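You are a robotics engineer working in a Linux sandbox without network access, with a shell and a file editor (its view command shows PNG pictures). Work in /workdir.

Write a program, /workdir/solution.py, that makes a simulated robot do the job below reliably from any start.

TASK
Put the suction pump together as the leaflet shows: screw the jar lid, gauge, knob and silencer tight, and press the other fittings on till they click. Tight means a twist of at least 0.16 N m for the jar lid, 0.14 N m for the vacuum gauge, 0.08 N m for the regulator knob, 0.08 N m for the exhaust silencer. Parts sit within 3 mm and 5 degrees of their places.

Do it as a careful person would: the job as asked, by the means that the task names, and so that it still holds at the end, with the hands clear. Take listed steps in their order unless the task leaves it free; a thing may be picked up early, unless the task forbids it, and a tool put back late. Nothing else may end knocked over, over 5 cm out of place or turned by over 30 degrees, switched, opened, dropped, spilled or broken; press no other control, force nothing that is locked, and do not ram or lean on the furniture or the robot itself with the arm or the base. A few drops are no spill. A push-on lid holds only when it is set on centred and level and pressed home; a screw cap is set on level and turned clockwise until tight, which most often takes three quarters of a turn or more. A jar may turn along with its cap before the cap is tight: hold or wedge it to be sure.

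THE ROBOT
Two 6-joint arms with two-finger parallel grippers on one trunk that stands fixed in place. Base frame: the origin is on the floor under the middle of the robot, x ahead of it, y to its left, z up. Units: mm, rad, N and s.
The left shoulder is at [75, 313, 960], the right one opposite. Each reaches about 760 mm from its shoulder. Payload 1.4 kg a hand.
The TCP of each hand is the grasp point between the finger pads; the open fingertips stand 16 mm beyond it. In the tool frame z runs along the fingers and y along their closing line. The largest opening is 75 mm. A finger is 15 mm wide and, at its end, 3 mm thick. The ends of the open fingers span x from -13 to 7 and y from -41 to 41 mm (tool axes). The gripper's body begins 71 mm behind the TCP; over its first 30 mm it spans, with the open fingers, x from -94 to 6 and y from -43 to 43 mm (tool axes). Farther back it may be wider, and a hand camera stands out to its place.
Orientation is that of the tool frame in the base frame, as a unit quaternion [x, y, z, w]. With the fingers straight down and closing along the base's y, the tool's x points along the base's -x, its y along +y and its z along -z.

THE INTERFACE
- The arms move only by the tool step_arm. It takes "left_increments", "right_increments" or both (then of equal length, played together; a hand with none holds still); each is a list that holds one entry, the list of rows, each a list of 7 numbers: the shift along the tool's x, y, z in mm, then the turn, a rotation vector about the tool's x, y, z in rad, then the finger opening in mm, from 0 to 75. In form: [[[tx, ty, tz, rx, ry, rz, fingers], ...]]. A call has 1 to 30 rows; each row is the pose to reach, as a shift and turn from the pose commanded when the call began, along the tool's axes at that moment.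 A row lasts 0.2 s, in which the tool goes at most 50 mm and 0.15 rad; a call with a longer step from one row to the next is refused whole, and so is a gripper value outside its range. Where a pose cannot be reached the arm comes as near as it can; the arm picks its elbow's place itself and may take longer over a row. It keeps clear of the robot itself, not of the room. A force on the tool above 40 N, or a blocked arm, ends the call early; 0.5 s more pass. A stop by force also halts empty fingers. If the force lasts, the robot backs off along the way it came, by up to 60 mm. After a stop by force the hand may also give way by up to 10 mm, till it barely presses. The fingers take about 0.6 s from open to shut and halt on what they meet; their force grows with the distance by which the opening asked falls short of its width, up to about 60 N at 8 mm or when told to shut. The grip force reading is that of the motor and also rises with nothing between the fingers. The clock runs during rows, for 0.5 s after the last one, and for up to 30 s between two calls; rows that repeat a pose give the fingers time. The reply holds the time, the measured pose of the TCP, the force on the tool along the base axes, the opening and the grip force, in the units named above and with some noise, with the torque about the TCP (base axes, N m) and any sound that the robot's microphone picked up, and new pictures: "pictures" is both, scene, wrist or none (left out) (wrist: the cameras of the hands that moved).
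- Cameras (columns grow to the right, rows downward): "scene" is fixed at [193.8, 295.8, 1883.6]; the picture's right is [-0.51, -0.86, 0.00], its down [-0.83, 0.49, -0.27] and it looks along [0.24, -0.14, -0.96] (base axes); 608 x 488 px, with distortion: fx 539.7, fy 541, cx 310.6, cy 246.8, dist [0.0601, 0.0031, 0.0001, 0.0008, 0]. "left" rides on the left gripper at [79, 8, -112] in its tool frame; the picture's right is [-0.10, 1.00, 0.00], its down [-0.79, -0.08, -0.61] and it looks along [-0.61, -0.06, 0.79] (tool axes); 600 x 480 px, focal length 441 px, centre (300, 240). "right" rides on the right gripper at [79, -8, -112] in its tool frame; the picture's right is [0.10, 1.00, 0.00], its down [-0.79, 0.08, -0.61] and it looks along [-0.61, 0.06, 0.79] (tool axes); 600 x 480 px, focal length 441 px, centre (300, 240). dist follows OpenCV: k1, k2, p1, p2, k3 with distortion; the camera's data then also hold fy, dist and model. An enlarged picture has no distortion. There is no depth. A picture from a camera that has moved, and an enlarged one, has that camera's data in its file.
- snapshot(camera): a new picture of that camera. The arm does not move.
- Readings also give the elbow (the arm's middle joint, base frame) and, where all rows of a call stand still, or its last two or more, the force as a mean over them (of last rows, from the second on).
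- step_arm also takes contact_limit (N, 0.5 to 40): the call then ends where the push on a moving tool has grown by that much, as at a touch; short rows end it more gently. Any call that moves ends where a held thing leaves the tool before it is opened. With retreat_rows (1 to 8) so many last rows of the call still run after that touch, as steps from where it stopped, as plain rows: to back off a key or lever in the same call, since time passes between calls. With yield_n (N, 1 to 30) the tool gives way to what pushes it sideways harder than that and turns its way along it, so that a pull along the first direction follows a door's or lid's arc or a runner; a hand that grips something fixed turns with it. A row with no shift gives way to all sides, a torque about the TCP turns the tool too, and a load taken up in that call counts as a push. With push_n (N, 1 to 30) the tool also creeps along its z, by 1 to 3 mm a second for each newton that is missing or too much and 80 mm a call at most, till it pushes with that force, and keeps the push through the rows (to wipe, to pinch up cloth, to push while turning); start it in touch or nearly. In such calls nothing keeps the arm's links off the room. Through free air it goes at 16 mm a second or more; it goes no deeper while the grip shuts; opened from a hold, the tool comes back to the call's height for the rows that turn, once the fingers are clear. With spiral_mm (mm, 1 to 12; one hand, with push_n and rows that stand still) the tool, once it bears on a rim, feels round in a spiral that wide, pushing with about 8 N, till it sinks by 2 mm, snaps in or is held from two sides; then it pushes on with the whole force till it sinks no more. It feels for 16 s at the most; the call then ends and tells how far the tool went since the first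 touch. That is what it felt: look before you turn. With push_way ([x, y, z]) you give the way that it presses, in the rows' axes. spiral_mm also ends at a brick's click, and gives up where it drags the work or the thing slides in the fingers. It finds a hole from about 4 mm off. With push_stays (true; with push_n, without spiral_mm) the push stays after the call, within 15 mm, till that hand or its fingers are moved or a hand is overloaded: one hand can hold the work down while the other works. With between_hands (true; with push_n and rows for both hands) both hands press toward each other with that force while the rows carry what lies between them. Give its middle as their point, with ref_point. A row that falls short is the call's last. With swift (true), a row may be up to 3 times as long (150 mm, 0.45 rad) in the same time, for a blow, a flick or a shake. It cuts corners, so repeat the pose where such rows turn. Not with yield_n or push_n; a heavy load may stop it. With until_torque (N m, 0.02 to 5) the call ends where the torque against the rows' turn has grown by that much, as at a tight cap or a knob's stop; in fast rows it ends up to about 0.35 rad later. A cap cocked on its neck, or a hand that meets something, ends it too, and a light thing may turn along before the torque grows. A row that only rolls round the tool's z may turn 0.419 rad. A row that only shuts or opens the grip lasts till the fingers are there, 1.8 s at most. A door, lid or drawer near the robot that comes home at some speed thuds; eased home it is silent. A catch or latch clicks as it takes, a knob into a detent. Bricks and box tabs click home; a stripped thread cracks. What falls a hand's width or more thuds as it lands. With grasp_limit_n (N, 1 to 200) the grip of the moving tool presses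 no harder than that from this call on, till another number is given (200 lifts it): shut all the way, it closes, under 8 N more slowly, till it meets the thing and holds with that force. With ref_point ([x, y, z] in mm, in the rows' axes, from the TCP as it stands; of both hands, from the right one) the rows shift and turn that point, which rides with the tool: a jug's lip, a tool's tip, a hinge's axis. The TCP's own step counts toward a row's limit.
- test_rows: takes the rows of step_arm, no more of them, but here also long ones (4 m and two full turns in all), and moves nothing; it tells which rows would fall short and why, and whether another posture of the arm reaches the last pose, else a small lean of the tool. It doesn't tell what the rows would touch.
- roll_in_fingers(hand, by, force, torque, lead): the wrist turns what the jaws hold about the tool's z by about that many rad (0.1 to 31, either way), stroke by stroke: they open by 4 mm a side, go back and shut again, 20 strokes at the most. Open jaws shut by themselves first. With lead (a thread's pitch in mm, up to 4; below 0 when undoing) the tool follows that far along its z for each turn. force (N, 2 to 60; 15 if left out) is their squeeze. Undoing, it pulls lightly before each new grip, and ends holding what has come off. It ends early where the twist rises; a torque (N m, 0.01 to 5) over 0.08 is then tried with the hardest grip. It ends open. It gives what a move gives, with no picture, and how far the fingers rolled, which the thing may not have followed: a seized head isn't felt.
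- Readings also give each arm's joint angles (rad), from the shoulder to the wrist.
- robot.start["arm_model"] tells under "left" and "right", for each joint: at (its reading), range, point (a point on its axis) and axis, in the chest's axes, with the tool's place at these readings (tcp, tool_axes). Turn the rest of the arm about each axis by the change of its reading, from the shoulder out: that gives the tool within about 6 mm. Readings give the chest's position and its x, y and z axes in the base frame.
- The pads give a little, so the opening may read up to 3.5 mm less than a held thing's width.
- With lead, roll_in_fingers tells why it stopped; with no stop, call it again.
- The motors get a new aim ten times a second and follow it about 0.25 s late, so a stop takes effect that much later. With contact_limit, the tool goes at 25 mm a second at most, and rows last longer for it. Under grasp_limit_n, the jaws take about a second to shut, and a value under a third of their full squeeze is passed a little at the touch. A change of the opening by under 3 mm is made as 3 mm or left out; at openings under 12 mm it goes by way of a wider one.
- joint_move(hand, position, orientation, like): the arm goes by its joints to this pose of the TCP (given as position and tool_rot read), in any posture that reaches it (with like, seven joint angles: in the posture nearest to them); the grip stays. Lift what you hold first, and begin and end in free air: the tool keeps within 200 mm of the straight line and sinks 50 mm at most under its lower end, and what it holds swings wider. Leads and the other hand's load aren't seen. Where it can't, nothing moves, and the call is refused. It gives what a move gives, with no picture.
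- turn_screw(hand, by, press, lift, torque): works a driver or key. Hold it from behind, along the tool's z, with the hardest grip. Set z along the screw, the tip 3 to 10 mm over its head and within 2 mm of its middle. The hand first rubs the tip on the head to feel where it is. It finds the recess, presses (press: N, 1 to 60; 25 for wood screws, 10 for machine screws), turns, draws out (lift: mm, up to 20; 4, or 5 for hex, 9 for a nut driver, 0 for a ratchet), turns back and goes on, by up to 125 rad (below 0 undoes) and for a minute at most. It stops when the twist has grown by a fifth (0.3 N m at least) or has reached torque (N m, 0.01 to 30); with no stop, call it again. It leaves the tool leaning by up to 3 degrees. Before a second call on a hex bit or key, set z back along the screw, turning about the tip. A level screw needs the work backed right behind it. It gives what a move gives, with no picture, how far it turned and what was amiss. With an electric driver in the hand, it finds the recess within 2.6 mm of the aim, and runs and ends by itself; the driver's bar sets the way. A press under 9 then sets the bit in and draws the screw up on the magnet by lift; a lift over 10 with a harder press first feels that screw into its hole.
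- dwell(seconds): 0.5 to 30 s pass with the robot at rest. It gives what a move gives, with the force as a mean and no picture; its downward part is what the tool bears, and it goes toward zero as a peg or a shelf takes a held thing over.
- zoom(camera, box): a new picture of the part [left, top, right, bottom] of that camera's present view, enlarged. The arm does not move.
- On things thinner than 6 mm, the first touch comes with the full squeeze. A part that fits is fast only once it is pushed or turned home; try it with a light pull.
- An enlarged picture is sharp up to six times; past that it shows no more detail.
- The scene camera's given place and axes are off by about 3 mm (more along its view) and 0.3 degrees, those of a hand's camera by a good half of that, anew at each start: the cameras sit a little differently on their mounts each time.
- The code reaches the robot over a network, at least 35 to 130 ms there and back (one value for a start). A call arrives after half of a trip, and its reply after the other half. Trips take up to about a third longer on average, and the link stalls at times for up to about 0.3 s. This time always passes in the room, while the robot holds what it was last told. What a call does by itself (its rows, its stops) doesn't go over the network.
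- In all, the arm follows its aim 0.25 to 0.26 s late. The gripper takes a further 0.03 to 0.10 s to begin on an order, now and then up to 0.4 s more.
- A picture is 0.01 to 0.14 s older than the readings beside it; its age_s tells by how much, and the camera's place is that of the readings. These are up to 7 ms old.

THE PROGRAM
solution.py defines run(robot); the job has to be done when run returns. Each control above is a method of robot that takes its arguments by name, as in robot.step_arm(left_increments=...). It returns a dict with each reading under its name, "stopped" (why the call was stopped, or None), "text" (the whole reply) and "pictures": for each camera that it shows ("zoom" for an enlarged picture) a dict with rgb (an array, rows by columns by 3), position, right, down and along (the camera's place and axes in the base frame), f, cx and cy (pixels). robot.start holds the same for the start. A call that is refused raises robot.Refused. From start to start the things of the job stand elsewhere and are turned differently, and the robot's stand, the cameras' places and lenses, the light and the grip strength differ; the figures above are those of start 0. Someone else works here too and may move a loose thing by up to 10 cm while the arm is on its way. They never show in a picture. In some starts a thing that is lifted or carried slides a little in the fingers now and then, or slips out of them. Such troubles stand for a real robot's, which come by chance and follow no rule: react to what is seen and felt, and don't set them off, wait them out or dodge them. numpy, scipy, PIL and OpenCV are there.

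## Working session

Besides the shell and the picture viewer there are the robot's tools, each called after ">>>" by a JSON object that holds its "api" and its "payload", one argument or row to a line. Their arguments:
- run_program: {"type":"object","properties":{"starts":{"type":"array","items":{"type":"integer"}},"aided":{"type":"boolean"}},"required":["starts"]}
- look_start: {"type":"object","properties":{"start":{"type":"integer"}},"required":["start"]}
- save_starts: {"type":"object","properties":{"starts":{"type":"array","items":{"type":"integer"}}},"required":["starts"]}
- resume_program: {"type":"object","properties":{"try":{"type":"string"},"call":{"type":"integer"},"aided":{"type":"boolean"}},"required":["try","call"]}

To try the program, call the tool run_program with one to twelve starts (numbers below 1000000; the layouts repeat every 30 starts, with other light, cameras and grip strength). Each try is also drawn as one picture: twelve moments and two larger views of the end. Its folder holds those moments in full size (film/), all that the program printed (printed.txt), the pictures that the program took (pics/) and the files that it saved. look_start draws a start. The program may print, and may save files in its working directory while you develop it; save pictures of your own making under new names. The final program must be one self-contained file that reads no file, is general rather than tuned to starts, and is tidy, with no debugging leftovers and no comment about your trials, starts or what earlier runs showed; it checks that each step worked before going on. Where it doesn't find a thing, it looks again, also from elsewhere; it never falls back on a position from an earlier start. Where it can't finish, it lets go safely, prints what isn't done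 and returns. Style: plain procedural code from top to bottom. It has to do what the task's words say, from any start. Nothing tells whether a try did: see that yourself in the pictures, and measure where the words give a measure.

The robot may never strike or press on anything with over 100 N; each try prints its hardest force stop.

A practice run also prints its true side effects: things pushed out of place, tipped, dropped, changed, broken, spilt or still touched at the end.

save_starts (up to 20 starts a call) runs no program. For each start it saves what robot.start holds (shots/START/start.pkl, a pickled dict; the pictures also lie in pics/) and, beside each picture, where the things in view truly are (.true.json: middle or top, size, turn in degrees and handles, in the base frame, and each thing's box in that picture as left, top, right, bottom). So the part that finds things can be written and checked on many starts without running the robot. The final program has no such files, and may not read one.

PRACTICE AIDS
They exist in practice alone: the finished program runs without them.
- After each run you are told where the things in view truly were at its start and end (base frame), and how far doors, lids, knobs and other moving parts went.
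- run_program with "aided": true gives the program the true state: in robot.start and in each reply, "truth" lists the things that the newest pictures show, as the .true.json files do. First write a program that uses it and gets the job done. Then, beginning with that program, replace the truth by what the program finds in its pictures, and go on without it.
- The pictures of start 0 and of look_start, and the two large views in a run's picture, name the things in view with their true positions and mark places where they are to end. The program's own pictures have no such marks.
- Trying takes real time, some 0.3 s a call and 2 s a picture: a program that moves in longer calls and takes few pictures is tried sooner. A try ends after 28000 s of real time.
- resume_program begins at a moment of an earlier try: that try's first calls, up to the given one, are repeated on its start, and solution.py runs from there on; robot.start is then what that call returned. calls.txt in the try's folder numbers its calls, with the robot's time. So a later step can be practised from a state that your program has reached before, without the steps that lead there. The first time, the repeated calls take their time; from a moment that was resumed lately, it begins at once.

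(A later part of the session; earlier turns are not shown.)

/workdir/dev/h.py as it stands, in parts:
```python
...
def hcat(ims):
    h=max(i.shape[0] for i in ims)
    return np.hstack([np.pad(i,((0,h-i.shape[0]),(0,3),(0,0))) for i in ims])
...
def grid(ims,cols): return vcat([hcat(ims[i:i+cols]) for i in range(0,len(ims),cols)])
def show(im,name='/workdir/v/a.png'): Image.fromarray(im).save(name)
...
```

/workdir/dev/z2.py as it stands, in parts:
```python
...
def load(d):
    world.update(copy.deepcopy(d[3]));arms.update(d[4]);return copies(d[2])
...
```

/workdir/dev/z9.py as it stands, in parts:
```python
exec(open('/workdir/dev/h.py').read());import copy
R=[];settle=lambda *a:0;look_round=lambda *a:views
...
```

>>> {"api": "run_program", "payload": {
  "starts": [339,340,341,342,343,344,345,346,347,348]
}}

```text
start 339: the program ran to its end; ended at 1685 s after 801 calls; force stops 0; side effects: none; picture: runs/063_start339/film.png
truly, at the start (base frame, mm): pump unit middle [585.0, 19.0, 799.0], turned 161.0 degrees; collection jar middle [584.0, 443.0, 794.0], turned -86.0 degrees; float cage middle [571.0, 350.0, 768.0], turned 134.0 degrees; float ball middle [500.0, 272.0, 753.0], turned -86.0 degrees; jar gasket middle [495.0, 356.0, 756.0], turned -86.0 degrees; wand holster middle [722.0, 303.0, 783.0], turned 153.0 degrees; suction wand middle [603.0, -335.0, 813.0], turned -90.0 degrees; jar lid middle [484.0, 436.0, 764.0], turned -86.0 degrees; patient elbow middle [403.0, 290.0, 757.0], turned -86.0 degrees; bacteria filter middle [465.0, -191.0, 767.0], turned 3.0 degrees; link pipe middle [400.0, -359.0, 766.0], turned -119.0 degrees; vacuum gauge middle [551.0, -262.0, 759.0], turned -167.0 degrees; regulator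 knob middle [367.0, -251.0, 758.0], turned -85.0 degrees; exhaust silencer middle [531.0, -167.0, 756.0], turned -167.0 degrees; carrying handle middle [541.0, -361.0, 775.0], turned 105.0 degrees; fittings tray middle [503.0, -250.0, 762.0], turned -90.0 degrees
truly, at the end (base frame, mm): pump unit middle [483.0, 56.0, 799.0], turned 173.0 degrees; collection jar middle [570.0, 45.0, 810.0], turned -96.0 degrees; float cage middle [569.0, 45.0, 848.0], turned 113.0 degrees; wand holster middle [587.0, -11.0, 802.0], turned 173.0 degrees; suction wand middle [586.0, -11.0, 833.0], turned -65.0 degrees; jar lid middle [570.0, 45.0, 870.0], turned 56.0 degrees; patient elbow middle [592.0, 30.0, 889.0], turned 54.0 degrees; bacteria filter middle [488.0, 55.0, 867.0], turned 71.0 degrees; link pipe middle [528.0, 50.0, 900.0], turned 173.0 degrees; vacuum gauge middle [387.0, 110.0, 858.0], turned -160.0 degrees; jar tray middle [499.0, 357.0, 752.0], turned -86.0 degrees
wand: it isn't on its seat
wand: it isn't on its seat
The pump is assembled.

start 340: the program ran to its end; ended at 1382 s after 690 calls; force stops 0; side effects: none; picture: runs/063_start340/film.png
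truly, at the start (base frame, mm): pump unit middle [507.0, 21.0, 799.0], turned -164.0 degrees; collection jar middle [521.0, 344.0, 794.0], turned -158.0 degrees; float cage middle [637.0, 393.0, 764.0], turned -87.0 degrees; float ball middle [435.0, 231.0, 753.0], turned -91.0 degrees; jar gasket middle [437.0, 316.0, 756.0], turned -91.0 degrees; wand holster middle [700.0, 325.0, 783.0], turned 39.0 degrees; suction wand middle [553.0, -335.0, 813.0], turned -90.0 degrees; jar lid middle [433.0, 396.0, 764.0], turned -91.0 degrees; patient elbow middle [339.0, 258.0, 757.0], turned -91.0 degrees; bacteria filter middle [411.0, -368.0, 767.0], turned 149.0 degrees; link pipe middle [378.0, -251.0, 752.0], turned 48.0 degrees; vacuum gauge middle [490.0, -305.0, 759.0], turned -96.0 degrees; regulator knob middle [510.0, -230.0, 758.0], turned 105.0 degrees; exhaust silencer middle [391.0, -159.0, 756.0], turned 62.0 degrees; carrying handle middle [553.0, -205.0, 777.0], turned -90.0 degrees; jar tray middle [442.0, 316.0, 752.0], turned -91.0 degrees
truly, at the end (base frame, mm): pump unit middle [474.0, 16.0, 799.0], turned -179.0 degrees; collection jar middle [562.0, 18.0, 810.0], turned -179.0 degrees; wand holster middle [588.0, -36.0, 802.0], turned 39.0 degrees; suction wand middle [588.0, -35.0, 833.0], turned -13.0 degrees; jar lid middle [562.0, 18.0, 870.0], turned 29.0 degrees; patient elbow middle [575.0, -5.0, 889.0], turned 29.0 degrees; bacteria filter middle [479.0, 16.0, 867.0], turned -165.0 degrees; link pipe middle [521.0, 17.0, 900.0], turned -179.0 degrees; vacuum gauge middle [372.0, 56.0, 858.0], turned -108.0 degrees; regulator knob middle [435.0, 65.0, 857.0], turned 152.0 degrees; exhaust silencer middle [367.0, -11.0, 863.0], turned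 143.0 degrees; carrying handle middle [431.0, -45.0, 877.0], turned -179.0 degrees; jar tray middle [441.0, 313.0, 752.0], turned -91.0 degrees; fittings tray middle [452.0, -250.0, 762.0], turned -90.0 degrees
The pump is assembled.

start 341: the program ran to its end; ended at 1244 s after 584 calls; force stops 0; side effects: none; picture: runs/063_start341/film.png
truly, at the start (base frame, mm): pump unit middle [346.0, 140.0, 799.0], turned -90.0 degrees; collection jar middle [485.0, 534.0, 794.0], turned -91.0 degrees; float cage middle [584.0, 394.0, 764.0], turned 103.0 degrees; float ball middle [388.0, 370.0, 753.0], turned -91.0 degrees; jar gasket middle [389.0, 455.0, 756.0], turned -91.0 degrees; wand holster middle [584.0, 568.0, 783.0], turned -152.0 degrees; suction wand middle [549.0, -235.0, 813.0], turned -89.0 degrees; jar lid middle [385.0, 535.0, 764.0], turned -91.0 degrees; patient elbow middle [292.0, 396.0, 757.0], turned -91.0 degrees; bacteria filter middle [421.0, -60.0, 767.0], turned 45.0 degrees; link pipe middle [380.0, -163.0, 752.0], turned -71.0 degrees; vacuum gauge middle [457.0, -202.0, 759.0], turned 120.0 degrees; regulator knob middle [311.0, -100.0, 758.0], turned 74.0 degrees; exhaust silencer middle [526.0, -161.0, 757.0], turned -153.0 degrees; carrying handle middle [523.0, -62.0, 752.0], turned -4.0 degrees; fittings tray middle [447.0, -152.0, 762.0], turned -89.0 degrees
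truly, at the end (base frame, mm): pump unit middle [346.0, 140.0, 799.0], turned -90.0 degrees; collection jar middle [346.0, 227.0, 810.0], turned -90.0 degrees; wand holster middle [401.0, 251.0, 802.0], turned 87.0 degrees; suction wand middle [401.0, 251.0, 833.0], turned 73.0 degrees; jar lid middle [346.0, 227.0, 870.0], turned 43.0 degrees; patient elbow middle [365.0, 208.0, 889.0], turned 44.0 degrees; bacteria filter middle [346.0, 145.0, 867.0], turned 29.0 degrees; link pipe middle [346.0, 186.0, 900.0], turned -90.0 degrees; vacuum gauge middle [303.0, 38.0, 858.0], turned 149.0 degrees; regulator knob middle [295.0, 102.0, 857.0], turned 87.0 degrees; exhaust silencer middle [369.0, 31.0, 863.0], turned -27.0 degrees; carrying handle middle [405.0, 94.0, 877.0], turned 90.0 degrees; jar tray middle [393.0, 454.0, 752.0], turned -91.0 degrees
The pump is assembled.

start 342: the program ran to its end; ended at 1499 s after 750 calls; force stops 0; side effects: none; picture: runs/063_start342/film.png
truly, at the start (base frame, mm): pump unit middle [529.0, 104.0, 799.0], turned 84.0 degrees; collection jar middle [524.0, 505.0, 794.0], turned -88.0 degrees; float cage middle [641.0, 304.0, 764.0], turned 43.0 degrees; float ball middle [434.0, 337.0, 753.0], turned -88.0 degrees; jar gasket middle [432.0, 422.0, 756.0], turned -88.0 degrees; wand holster middle [548.0, 419.0, 786.0], turned -51.0 degrees; suction wand middle [553.0, -285.0, 813.0], turned -90.0 degrees; jar lid middle [424.0, 502.0, 764.0], turned -88.0 degrees; patient elbow middle [337.0, 360.0, 757.0], turned -88.0 degrees; bacteria filter middle [505.0, -131.0, 767.0], turned -87.0 degrees; link pipe middle [582.0, -256.0, 766.0], turned 179.0 degrees; vacuum gauge middle [484.0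, -212.0, 759.0], turned -57.0 degrees; regulator knob middle [414.0, -263.0, 758.0], turned 171.0 degrees; exhaust silencer middle [574.0, -299.0, 757.0], turned 148.0 degrees; carrying handle middle [318.0, -312.0, 775.0], turned 11.0 degrees; jar tray middle [437.0, 422.0, 752.0], turned -88.0 degrees
truly, at the end (base frame, mm): pump unit middle [529.0, 104.0, 799.0], turned 84.0 degrees; collection jar middle [519.0, 17.0, 810.0], turned 174.0 degrees; wand holster middle [464.0, -2.0, 802.0], turned -58.0 degrees; suction wand middle [463.0, -1.0, 833.0], turned -46.0 degrees; jar lid middle [519.0, 17.0, 870.0], turned 23.0 degrees; patient elbow middle [530.0, -7.0, 889.0], turned 23.0 degrees; bacteria filter middle [528.0, 99.0, 867.0], turned -4.0 degrees; link pipe middle [523.0, 59.0, 900.0], turned 84.0 degrees; vacuum gauge middle [580.0, 202.0, 858.0], turned -18.0 degrees; regulator knob middle [582.0, 137.0, 857.0], turned -148.0 degrees; exhaust silencer middle [515.0, 214.0, 863.0], turned -108.0 degrees; carrying handle middle [473.0, 155.0, 877.0], turned -96.0 degrees; jar tray middle [436.0, 422.0, 752.0], turned -89.0 degrees
jar: the way is out of the left arm's reach
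wand: it isn't on its seat
handle: the left arm was stopped in row 4 (left hand): the arm was blocked; the commanded pose is now the measured one
The pump is assembled.

start 343: the program ran to its end; ended at 1299 s after 620 calls; force stops 0; side effects: none; picture: runs/063_start343/film.png
truly, at the start (base frame, mm): pump unit middle [415.0, 39.0, 799.0], turned 152.0 degrees; collection jar middle [451.0, 351.0, 794.0], turned -160.0 degrees; float cage middle [464.0, 436.0, 768.0], turned -77.0 degrees; float ball middle [355.0, 256.0, 753.0], turned -93.0 degrees; jar gasket middle [359.0, 341.0, 756.0], turned -93.0 degrees; wand holster middle [557.0, 339.0, 783.0], turned 34.0 degrees; suction wand middle [463.0, -347.0, 813.0], turned -87.0 degrees; jar lid middle [358.0, 422.0, 764.0], turned -93.0 degrees; patient elbow middle [260.0, 286.0, 757.0], turned -93.0 degrees; bacteria filter middle [394.0, -186.0, 767.0], turned 164.0 degrees; link pipe middle [340.0, -313.0, 752.0], turned 97.0 degrees; vacuum gauge middle [253.0, -362.0, 759.0], turned -147.0 degrees; regulator knob middle [414.0, -340.0, 758.0], turned 130.0 degrees; exhaust silencer middle [293.0, -220.0, 757.0], turned 135.0 degrees; carrying handle middle [500.0, -192.0, 775.0], turned -124.0 degrees; jar tray middle [364.0, 341.0, 752.0], turned -93.0 degrees
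truly, at the end (base frame, mm): pump unit middle [415.0, 39.0, 799.0], turned 152.0 degrees; collection jar middle [493.0, -1.0, 810.0], turned 153.0 degrees; wand holster middle [489.0, -61.0, 802.0], turned 52.0 degrees; jar lid middle [493.0, -1.0, 870.0], turned 33.0 degrees; patient elbow middle [507.0, -23.0, 889.0], turned 34.0 degrees; bacteria filter middle [419.0, 37.0, 867.0], turned -163.0 degrees; link pipe middle [456.0, 18.0, 900.0], turned 152.0 degrees; vacuum gauge middle [344.0, 123.0, 858.0], turned -40.0 degrees; regulator knob middle [404.0, 101.0, 857.0], turned 178.0 degrees; exhaust silencer middle [308.0, 68.0, 863.0], turned 78.0 degrees; carrying handle middle [347.0, 7.0, 877.0], turned 153.0 degrees; jar tray middle [364.0, 341.0, 752.0], turned -93.0 degrees; fittings tray middle [359.0, -269.0, 762.0], turned -87.0 degrees
The pump is assembled.

start 344: the program ran to its end; ended at 1438 s after 661 calls; force stops 0; side effects: none; picture: runs/063_start344/film.png
truly, at the start (base frame, mm): pump unit middle [443.0, 102.0, 799.0], turned -101.0 degrees; collection jar middle [504.0, 487.0, 794.0], turned -87.0 degrees; float cage middle [547.0, 316.0, 768.0], turned -16.0 degrees; float ball middle [417.0, 318.0, 753.0], turned -87.0 degrees; jar gasket middle [413.0, 403.0, 756.0], turned -87.0 degrees; wand holster middle [549.0, 430.0, 786.0], turned -90.0 degrees; suction wand middle [542.0, -305.0, 813.0], turned -87.0 degrees; jar lid middle [404.0, 483.0, 764.0], turned -87.0 degrees; patient elbow middle [319.0, 338.0, 757.0], turned -87.0 degrees; bacteria filter middle [407.0, -211.0, 767.0], turned 152.0 degrees; link pipe middle [300.0, -191.0, 766.0], turned 167.0 degrees; vacuum gauge middle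 [334.0, -306.0, 759.0], turned 104.0 degrees; regulator knob middle [538.0, -264.0, 758.0], turned 82.0 degrees; exhaust silencer middle [405.0, -295.0, 757.0], turned -90.0 degrees; carrying handle middle [556.0, -209.0, 775.0], turned 21.0 degrees; jar tray middle [418.0, 403.0, 752.0], turned -87.0 degrees
truly, at the end (base frame, mm): pump unit middle [443.0, 102.0, 799.0], turned -101.0 degrees; collection jar middle [459.0, 188.0, 810.0], turned -100.0 degrees; wand holster middle [517.0, 201.0, 802.0], turned -131.0 degrees; suction wand middle [517.0, 201.0, 833.0], turned -68.0 degrees; jar lid middle [459.0, 188.0, 870.0], turned 50.0 degrees; patient elbow middle [480.0, 171.0, 889.0], turned 49.0 degrees; bacteria filter middle [444.0, 107.0, 867.0], turned -113.0 degrees; link pipe middle [452.0, 147.0, 900.0], turned -101.0 degrees; vacuum gauge middle [382.0, 10.0, 858.0], turned 155.0 degrees; regulator knob middle [387.0, 74.0, 857.0], turned 101.0 degrees; exhaust silencer middle [446.0, -9.0, 863.0], turned -2.0 degrees; carrying handle middle [493.0, 46.0, 877.0], turned -101.0 degrees; jar tray middle [417.0, 404.0, 752.0], turned -87.0 degrees
jar: the jar doesn't show where it was
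handle: the handle doesn't show where it was
The pump is assembled.

start 345: the program ran to its end; ended at 1288 s after 616 calls; force stops 0; side effects: none; picture: runs/063_start345/film.png
truly, at the start (base frame, mm): pump unit middle [427.0, 141.0, 799.0], turned 159.0 degrees; collection jar middle [420.0, 502.0, 794.0], turned -90.0 degrees; float cage middle [555.0, 475.0, 764.0], turned -31.0 degrees; float ball middle [326.0, 336.0, 753.0], turned -90.0 degrees; jar gasket middle [325.0, 421.0, 756.0], turned -90.0 degrees; wand holster middle [427.0, 392.0, 786.0], turned -150.0 degrees; suction wand middle [479.0, -215.0, 813.0], turned -80.0 degrees; jar lid middle [320.0, 501.0, 764.0], turned -90.0 degrees; patient elbow middle [229.0, 360.0, 757.0], turned -90.0 degrees; bacteria filter middle [357.0, -63.0, 768.0], turned -80.0 degrees; link pipe middle [222.0, -116.0, 766.0], turned -10.0 degrees; vacuum gauge middle [349.0, -157.0, 759.0], turned -103.0 degrees; regulator knob middle [498.0, -126.0, 758.0], turned -131.0 degrees; exhaust silencer middle [312.0, -229.0, 756.0], turned 92.0 degrees; carrying handle middle [446.0, -122.0, 752.0], turned -123.0 degrees; fittings tray middle [366.0, -148.0, 762.0], turned -80.0 degrees
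truly, at the end (base frame, mm): pump unit middle [426.0, 141.0, 799.0], turned 159.0 degrees; collection jar middle [508.0, 110.0, 810.0], turned -111.0 degrees; float cage middle [508.0, 111.0, 848.0], turned -68.0 degrees; wand holster middle [512.0, 51.0, 802.0], turned -6.0 degrees; suction wand middle [511.0, 51.0, 833.0], turned -45.0 degrees; jar lid middle [508.0, 110.0, 870.0], turned 24.0 degrees; patient elbow middle [519.0, 86.0, 889.0], turned 25.0 degrees; bacteria filter middle [431.0, 139.0, 867.0], turned -58.0 degrees; link pipe middle [469.0, 125.0, 900.0], turned 159.0 degrees; regulator knob middle [408.0, 201.0, 857.0], turned -79.0 degrees; carrying handle middle [363.0, 101.0, 877.0], turned 159.0 degrees; jar tray middle [329.0, 421.0, 752.0], turned -90.0 degrees
wand: it has shifted
handle: it has shifted
The pump is assembled.

start 346: the program ran to its end; ended at 1327 s after 638 calls; force stops 0; side effects: none; picture: runs/063_start346/film.png
truly, at the start (base frame, mm): pump unit middle [435.0, 71.0, 799.0], turned 18.0 degrees; collection jar middle [535.0, 432.0, 794.0], turned 123.0 degrees; float cage middle [642.0, 317.0, 764.0], turned -3.0 degrees; float ball middle [422.0, 286.0, 753.0], turned -94.0 degrees; jar gasket middle [428.0, 371.0, 756.0], turned -94.0 degrees; wand holster middle [628.0, 501.0, 783.0], turned 179.0 degrees; suction wand middle [529.0, -296.0, 813.0], turned -95.0 degrees; jar lid middle [428.0, 451.0, 764.0], turned -94.0 degrees; patient elbow middle [328.0, 317.0, 757.0], turned -94.0 degrees; bacteria filter middle [463.0, -147.0, 767.0], turned 153.0 degrees; link pipe middle [421.0, -298.0, 752.0], turned -177.0 degrees; vacuum gauge middle [316.0, -304.0, 759.0],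 turned -11.0 degrees; regulator knob middle [401.0, -161.0, 758.0], turned 153.0 degrees; exhaust silencer middle [490.0, -215.0, 756.0], turned 163.0 degrees; carrying handle middle [539.0, -167.0, 777.0], turned -95.0 degrees; fittings tray middle [436.0, -203.0, 762.0], turned -95.0 degrees
truly, at the end (base frame, mm): pump unit middle [435.0, 71.0, 799.0], turned 18.0 degrees; collection jar middle [351.0, 44.0, 810.0], turned 18.0 degrees; float cage middle [351.0, 44.0, 848.0], turned -47.0 degrees; wand holster middle [312.0, 88.0, 802.0], turned 107.0 degrees; suction wand middle [313.0, 88.0, 833.0], turned -34.0 degrees; jar lid middle [351.0, 44.0, 870.0], turned 17.0 degrees; patient elbow middle [359.0, 19.0, 889.0], turned 17.0 degrees; bacteria filter middle [430.0, 70.0, 867.0], turned -174.0 degrees; link pipe middle [391.0, 57.0, 900.0], turned 18.0 degrees; vacuum gauge middle [545.0, 63.0, 858.0], turned 68.0 degrees; regulator knob middle [486.0, 35.0, 857.0], turned 175.0 degrees; carrying handle middle [459.0, 142.0, 877.0], turned -162.0 degrees; jar tray middle [431.0, 371.0, 752.0], turned -94.0 degrees; fittings tray middle [437.0, -223.0, 762.0], turned -82.0 degrees
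holster: it has shifted
The pump is assembled.

start 347: the program ran to its end; ended at 1307 s after 631 calls; force stops 0; side effects: none; picture: runs/063_start347/film.png
truly, at the start (base frame, mm): pump unit middle [437.0, 19.0, 799.0], turned 171.0 degrees; collection jar middle [486.0, 395.0, 794.0], turned -91.0 degrees; float cage middle [614.0, 238.0, 764.0], turned -22.0 degrees; float ball middle [390.0, 231.0, 753.0], turned -91.0 degrees; jar gasket middle [390.0, 316.0, 756.0], turned -91.0 degrees; wand holster middle [530.0, 323.0, 786.0], turned 28.0 degrees; suction wand middle [519.0, -397.0, 813.0], turned -92.0 degrees; jar lid middle [386.0, 396.0, 764.0], turned -91.0 degrees; patient elbow middle [293.0, 257.0, 757.0], turned -91.0 degrees; bacteria filter middle [429.0, -224.0, 768.0], turned -92.0 degrees; link pipe middle [309.0, -241.0, 752.0], turned -98.0 degrees; vacuum gauge middle [370.0, -257.0, 759.0], turned 177.0 degrees; regulator knob middle [364.0, -360.0, 758.0], turned -166.0 degrees; exhaust silencer middle [317.0, -351.0, 756.0], turned 92.0 degrees; carrying handle middle [464.0, -357.0, 752.0], turned 179.0 degrees; jar tray middle [395.0, 316.0, 752.0], turned -91.0 degrees
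truly, at the end (base frame, mm): pump unit middle [437.0, 19.0, 799.0], turned 171.0 degrees; collection jar middle [523.0, 5.0, 810.0], turned -99.0 degrees; float cage middle [523.0, 5.0, 848.0], turned -63.0 degrees; wand holster middle [539.0, -52.0, 802.0], turned 49.0 degrees; suction wand middle [539.0, -53.0, 833.0], turned -25.0 degrees; jar lid middle [523.0, 5.0, 870.0], turned 36.0 degrees; patient elbow middle [539.0, -16.0, 889.0], turned 38.0 degrees; bacteria filter middle [442.0, 18.0, 867.0], turned -71.0 degrees; link pipe middle [482.0, 11.0, 900.0], turned 171.0 degrees; regulator knob middle [407.0, 74.0, 857.0], turned -112.0 degrees; carrying handle middle [383.0, -34.0, 877.0], turned 171.0 degrees; jar tray middle [394.0, 317.0, 752.0], turned -91.0 degrees; fittings tray middle [427.0, -298.0, 762.0], turned -92.0 degrees
The pump is assembled.

start 348: the program ran to its end; ended at 1358 s after 677 calls; force stops 0; side effects: none; picture: runs/063_start348/film.png
truly, at the start (base frame, mm): pump unit middle [431.0, 28.0, 799.0], turned 21.0 degrees; collection jar middle [534.0, 407.0, 794.0], turned 179.0 degrees; float cage middle [518.0, 279.0, 768.0], turned 8.0 degrees; float ball middle [448.0, 265.0, 753.0], turned -90.0 degrees; jar gasket middle [448.0, 350.0, 756.0], turned -90.0 degrees; wand holster middle [620.0, 431.0, 783.0], turned -88.0 degrees; suction wand middle [536.0, -331.0, 813.0], turned -89.0 degrees; jar lid middle [443.0, 430.0, 764.0], turned -90.0 degrees; patient elbow middle [352.0, 290.0, 757.0], turned -90.0 degrees; bacteria filter middle [322.0, -163.0, 767.0], turned -57.0 degrees; link pipe middle [331.0, -370.0, 766.0], turned -61.0 degrees; vacuum gauge middle [411.0, -277.0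, 759.0], turned -166.0 degrees; regulator knob middle [422.0, -362.0, 758.0], turned -124.0 degrees; exhaust silencer middle [560.0, -291.0, 756.0], turned 172.0 degrees; carrying handle middle [533.0, -201.0, 777.0], turned -89.0 degrees; fittings tray middle [434.0, -248.0, 762.0], turned -89.0 degrees
truly, at the end (base frame, mm): pump unit middle [431.0, 28.0, 799.0], turned 21.0 degrees; collection jar middle [349.0, -4.0, 810.0], turned 111.0 degrees; wand holster middle [307.0, 37.0, 802.0], turned -157.0 degrees; suction wand middle [308.0, 37.0, 833.0], turned -39.0 degrees; jar lid middle [349.0, -4.0, 870.0], turned 36.0 degrees; patient elbow middle [364.0, -25.0, 889.0], turned 35.0 degrees; bacteria filter middle [426.0, 26.0, 867.0], turned -53.0 degrees; link pipe middle [388.0, 11.0, 900.0], turned 21.0 degrees; vacuum gauge middle [541.0, 25.0, 858.0], turned -131.0 degrees; regulator knob middle [484.0, -5.0, 857.0], turned -70.0 degrees; exhaust silencer middle [523.0, 89.0, 863.0], turned -91.0 degrees; carrying handle middle [451.0, 100.0, 877.0], turned -159.0 degrees; jar tray middle [453.0, 349.0, 752.0], turned -90.0 degrees; fittings tray middle [429.0, -254.0, 762.0], turned -89.0 degrees
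knob: it has jammed in its tray
knob: it has shifted
pipe: the pipe doesn't show where it was
wand: it has shifted
handle: it has shifted
The pump is assembled.
```

```bash
cd /workdir && ls runs/063_start339/film | tail -4; python - <<'EOF'
exec(open('/workdir/dev/h.py').read())
ims=[]
for s in (339,343,345,346,347):
    d=f'runs/063_start{s}'
    ps=sorted(glob.glob(d+'/film/*.png'))[-1:]+sorted(glob.glob(d+'/pics/*.png'))[-2:]
    print(ps)
    for p in ps:
        im=np.array(Image.open(p).convert('RGB').resize((450,360)));cv2.putText(im,str(s),(5,20),0,.7,(255,255,0),2);ims.append(im)
show(grid(ims,3))
EOF
```

```text
08_1015s.png
09_1189s.png
10_1467s.png
11_1685s.png
['runs/063_start339/film/11_1685s.png', 'runs/063_start339/pics/852_right.png', 'runs/063_start339/pics/861_right.png']
['runs/063_start343/film/11_1299s.png', 'runs/063_start343/pics/663_right.png', 'runs/063_start343/pics/674_right.png']
['runs/063_start345/film/11_1288s.png', 'runs/063_start345/pics/662_left.png', 'runs/063_start345/pics/671_left.png']
['runs/063_start346/film/11_1327s.png', 'runs/063_start346/pics/680_right.png', 'runs/063_start346/pics/693_right.png']
['runs/063_start347/film/11_1307s.png', 'runs/063_start347/pics/674_left.png', 'runs/063_start347/pics/686_left.png']
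```

View /workdir/v/a.png

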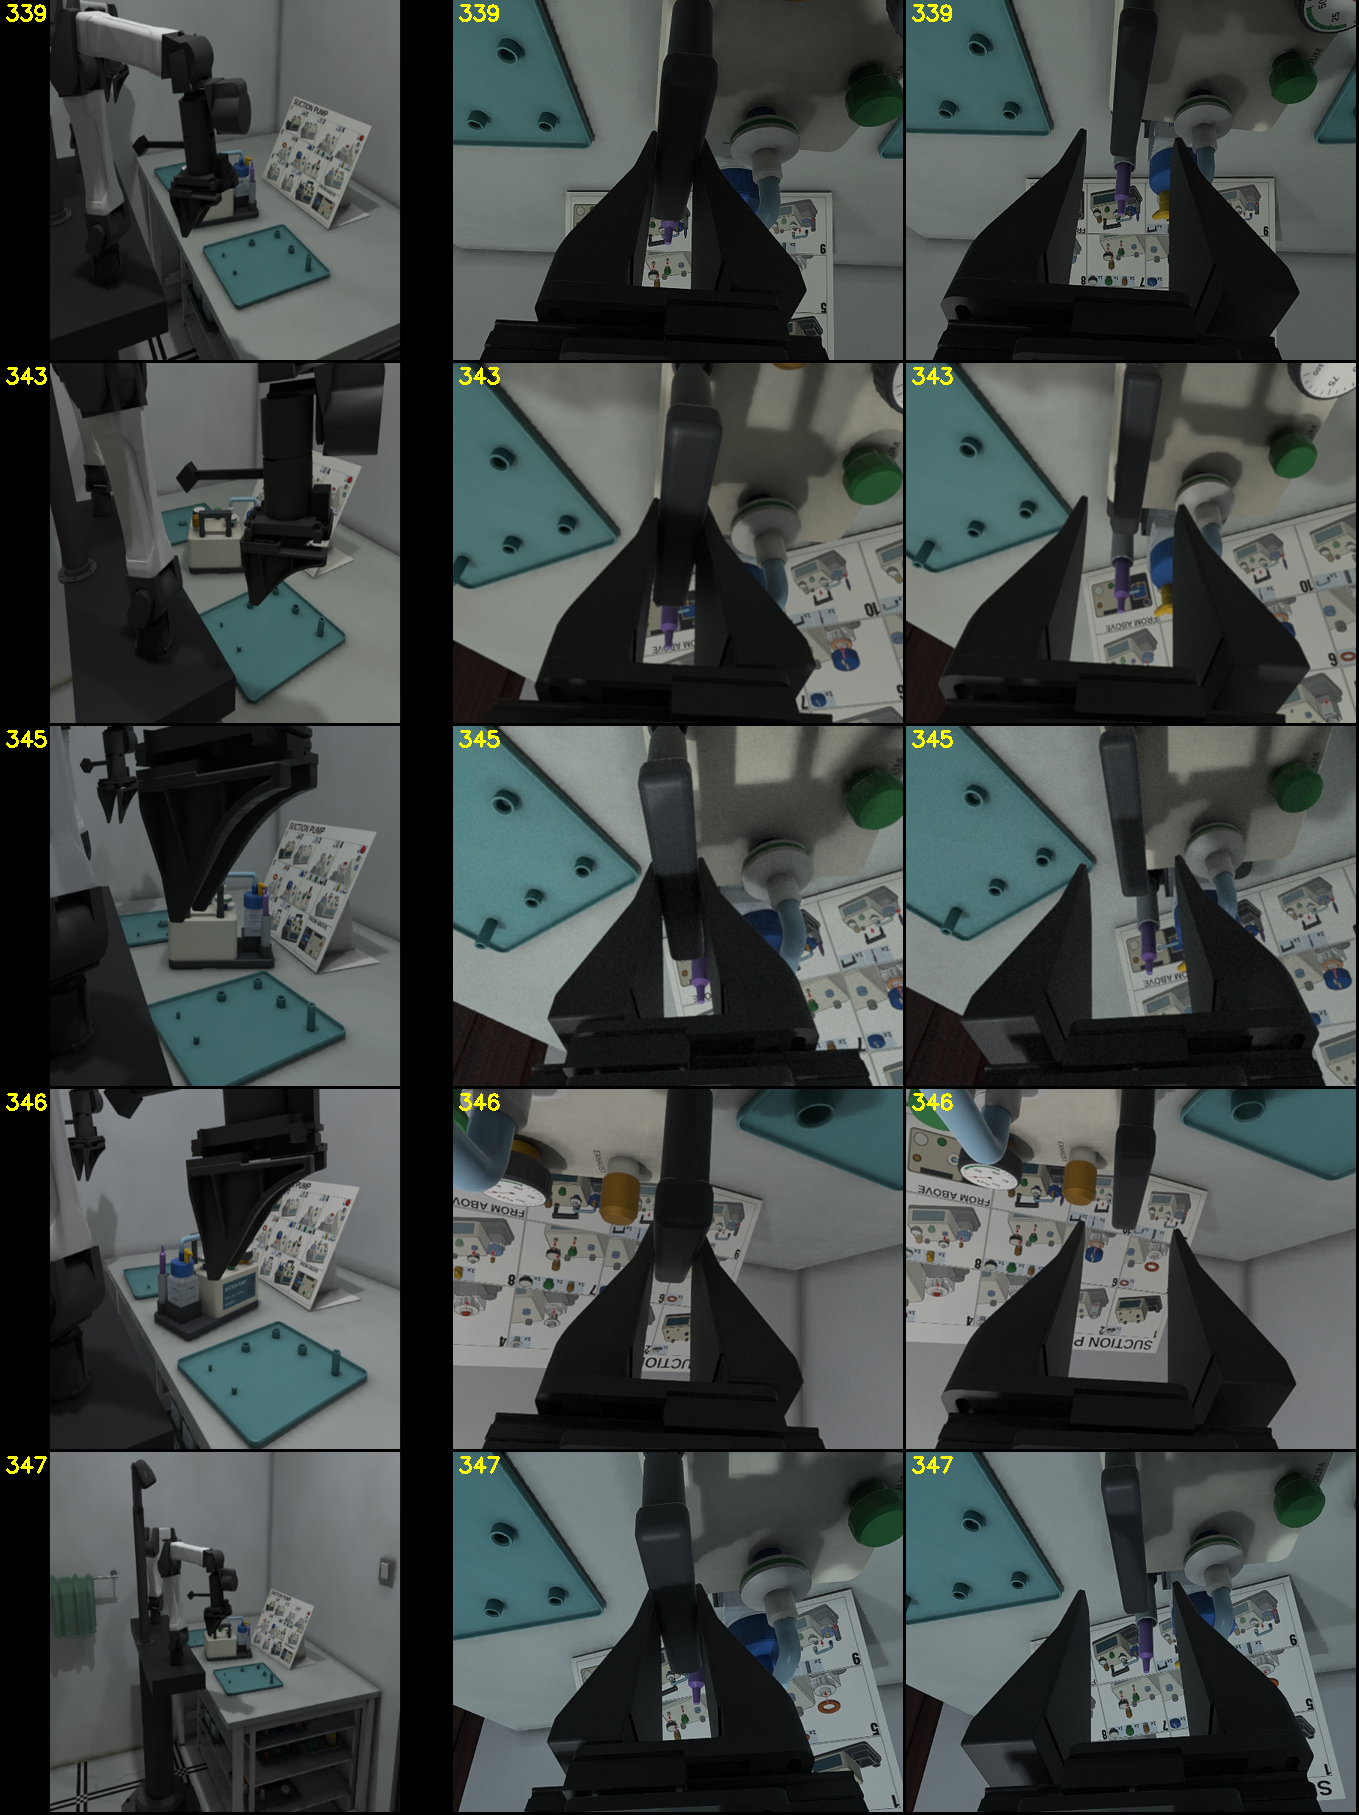

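```bash
cd /workdir && python - <<'EOF'
exec(open('/workdir/dev/h.py').read())
ims=[]
for s in (339,345,347):
    d=f'runs/063_start{s}'
    for p in sorted(glob.glob(d+'/pics/*.png'))[-12:-2]:
        im=(255*(np.array(Image.open(p).convert('RGB').resize((300,240)))/255)**.7).astype(np.uint8);cv2.putText(im,str(s),(5,20),0,.6,(255,255,0),2);ims.append(im)
show(grid(ims,5))
EOF
```

```text
(no output)
```

View /workdir/v/a.png

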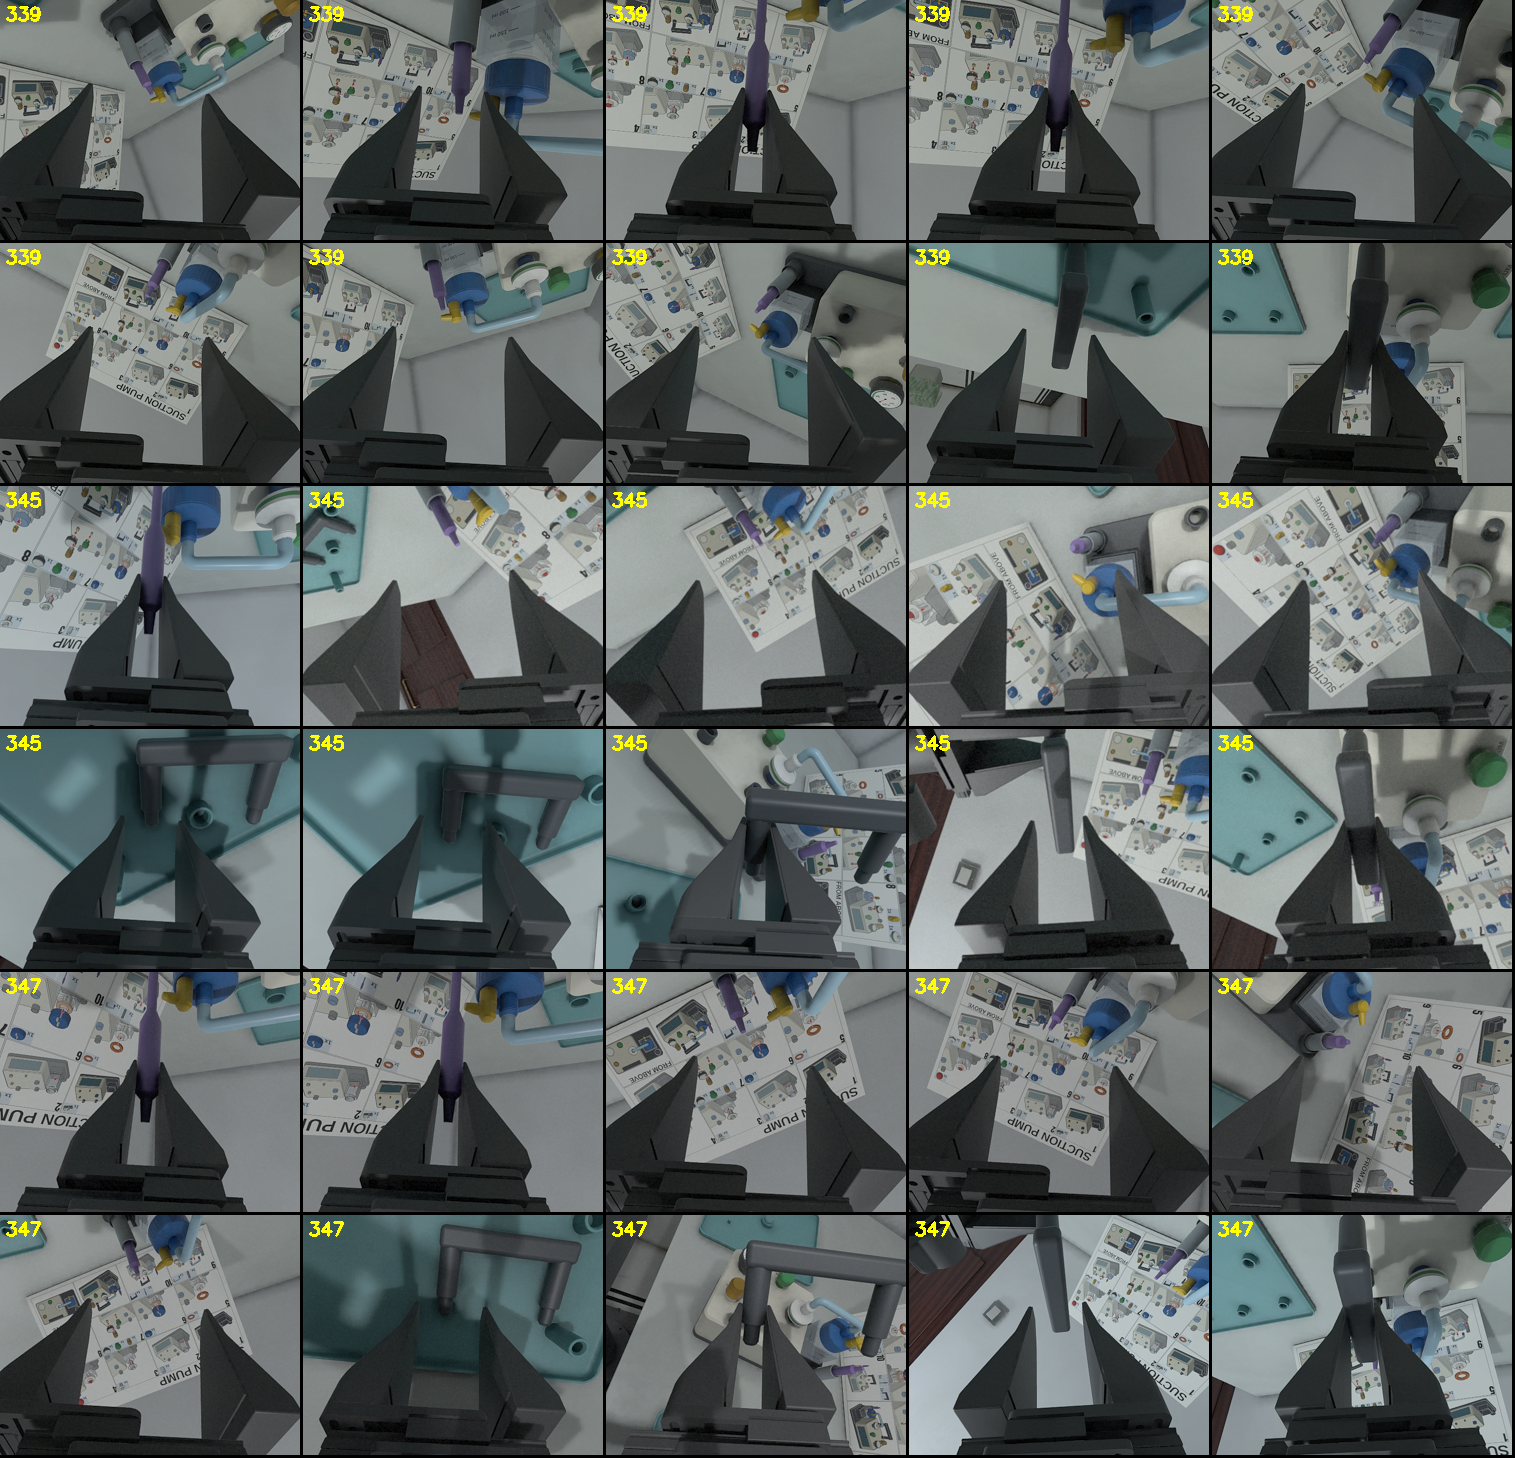

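```bash
cd /workdir && python - <<'EOF'
exec(open('/workdir/dev/h.py').read());import json
ims=[];P=np.array([[346,217,860],[317,157,865.]])
for f in sorted(glob.glob('runs/063_start345/pics/*t.json')):
    j=json.load(open(f));c=(P-j['position'])@np.array([j['right'],j['down'],j['along']]).T;uv=c[:,:2]/c[:,2:]*j['f']+(300,240)
    if (c[:,2]>0).all() and (uv>30).all() and (uv<(570,260)).all(): ims.append(f)
print(ims[-3:]);show(hcat([(255*(np.array(Image.open(f[:-4]+'png').convert('RGB').resize((400,320)))/255)**.7).astype(np.uint8) for f in ims[-3:]]))
EOF
```

```text
['runs/063_start345/pics/330_left.json', 'runs/063_start345/pics/430_left.json', 'runs/063_start345/pics/432_left.json']
```

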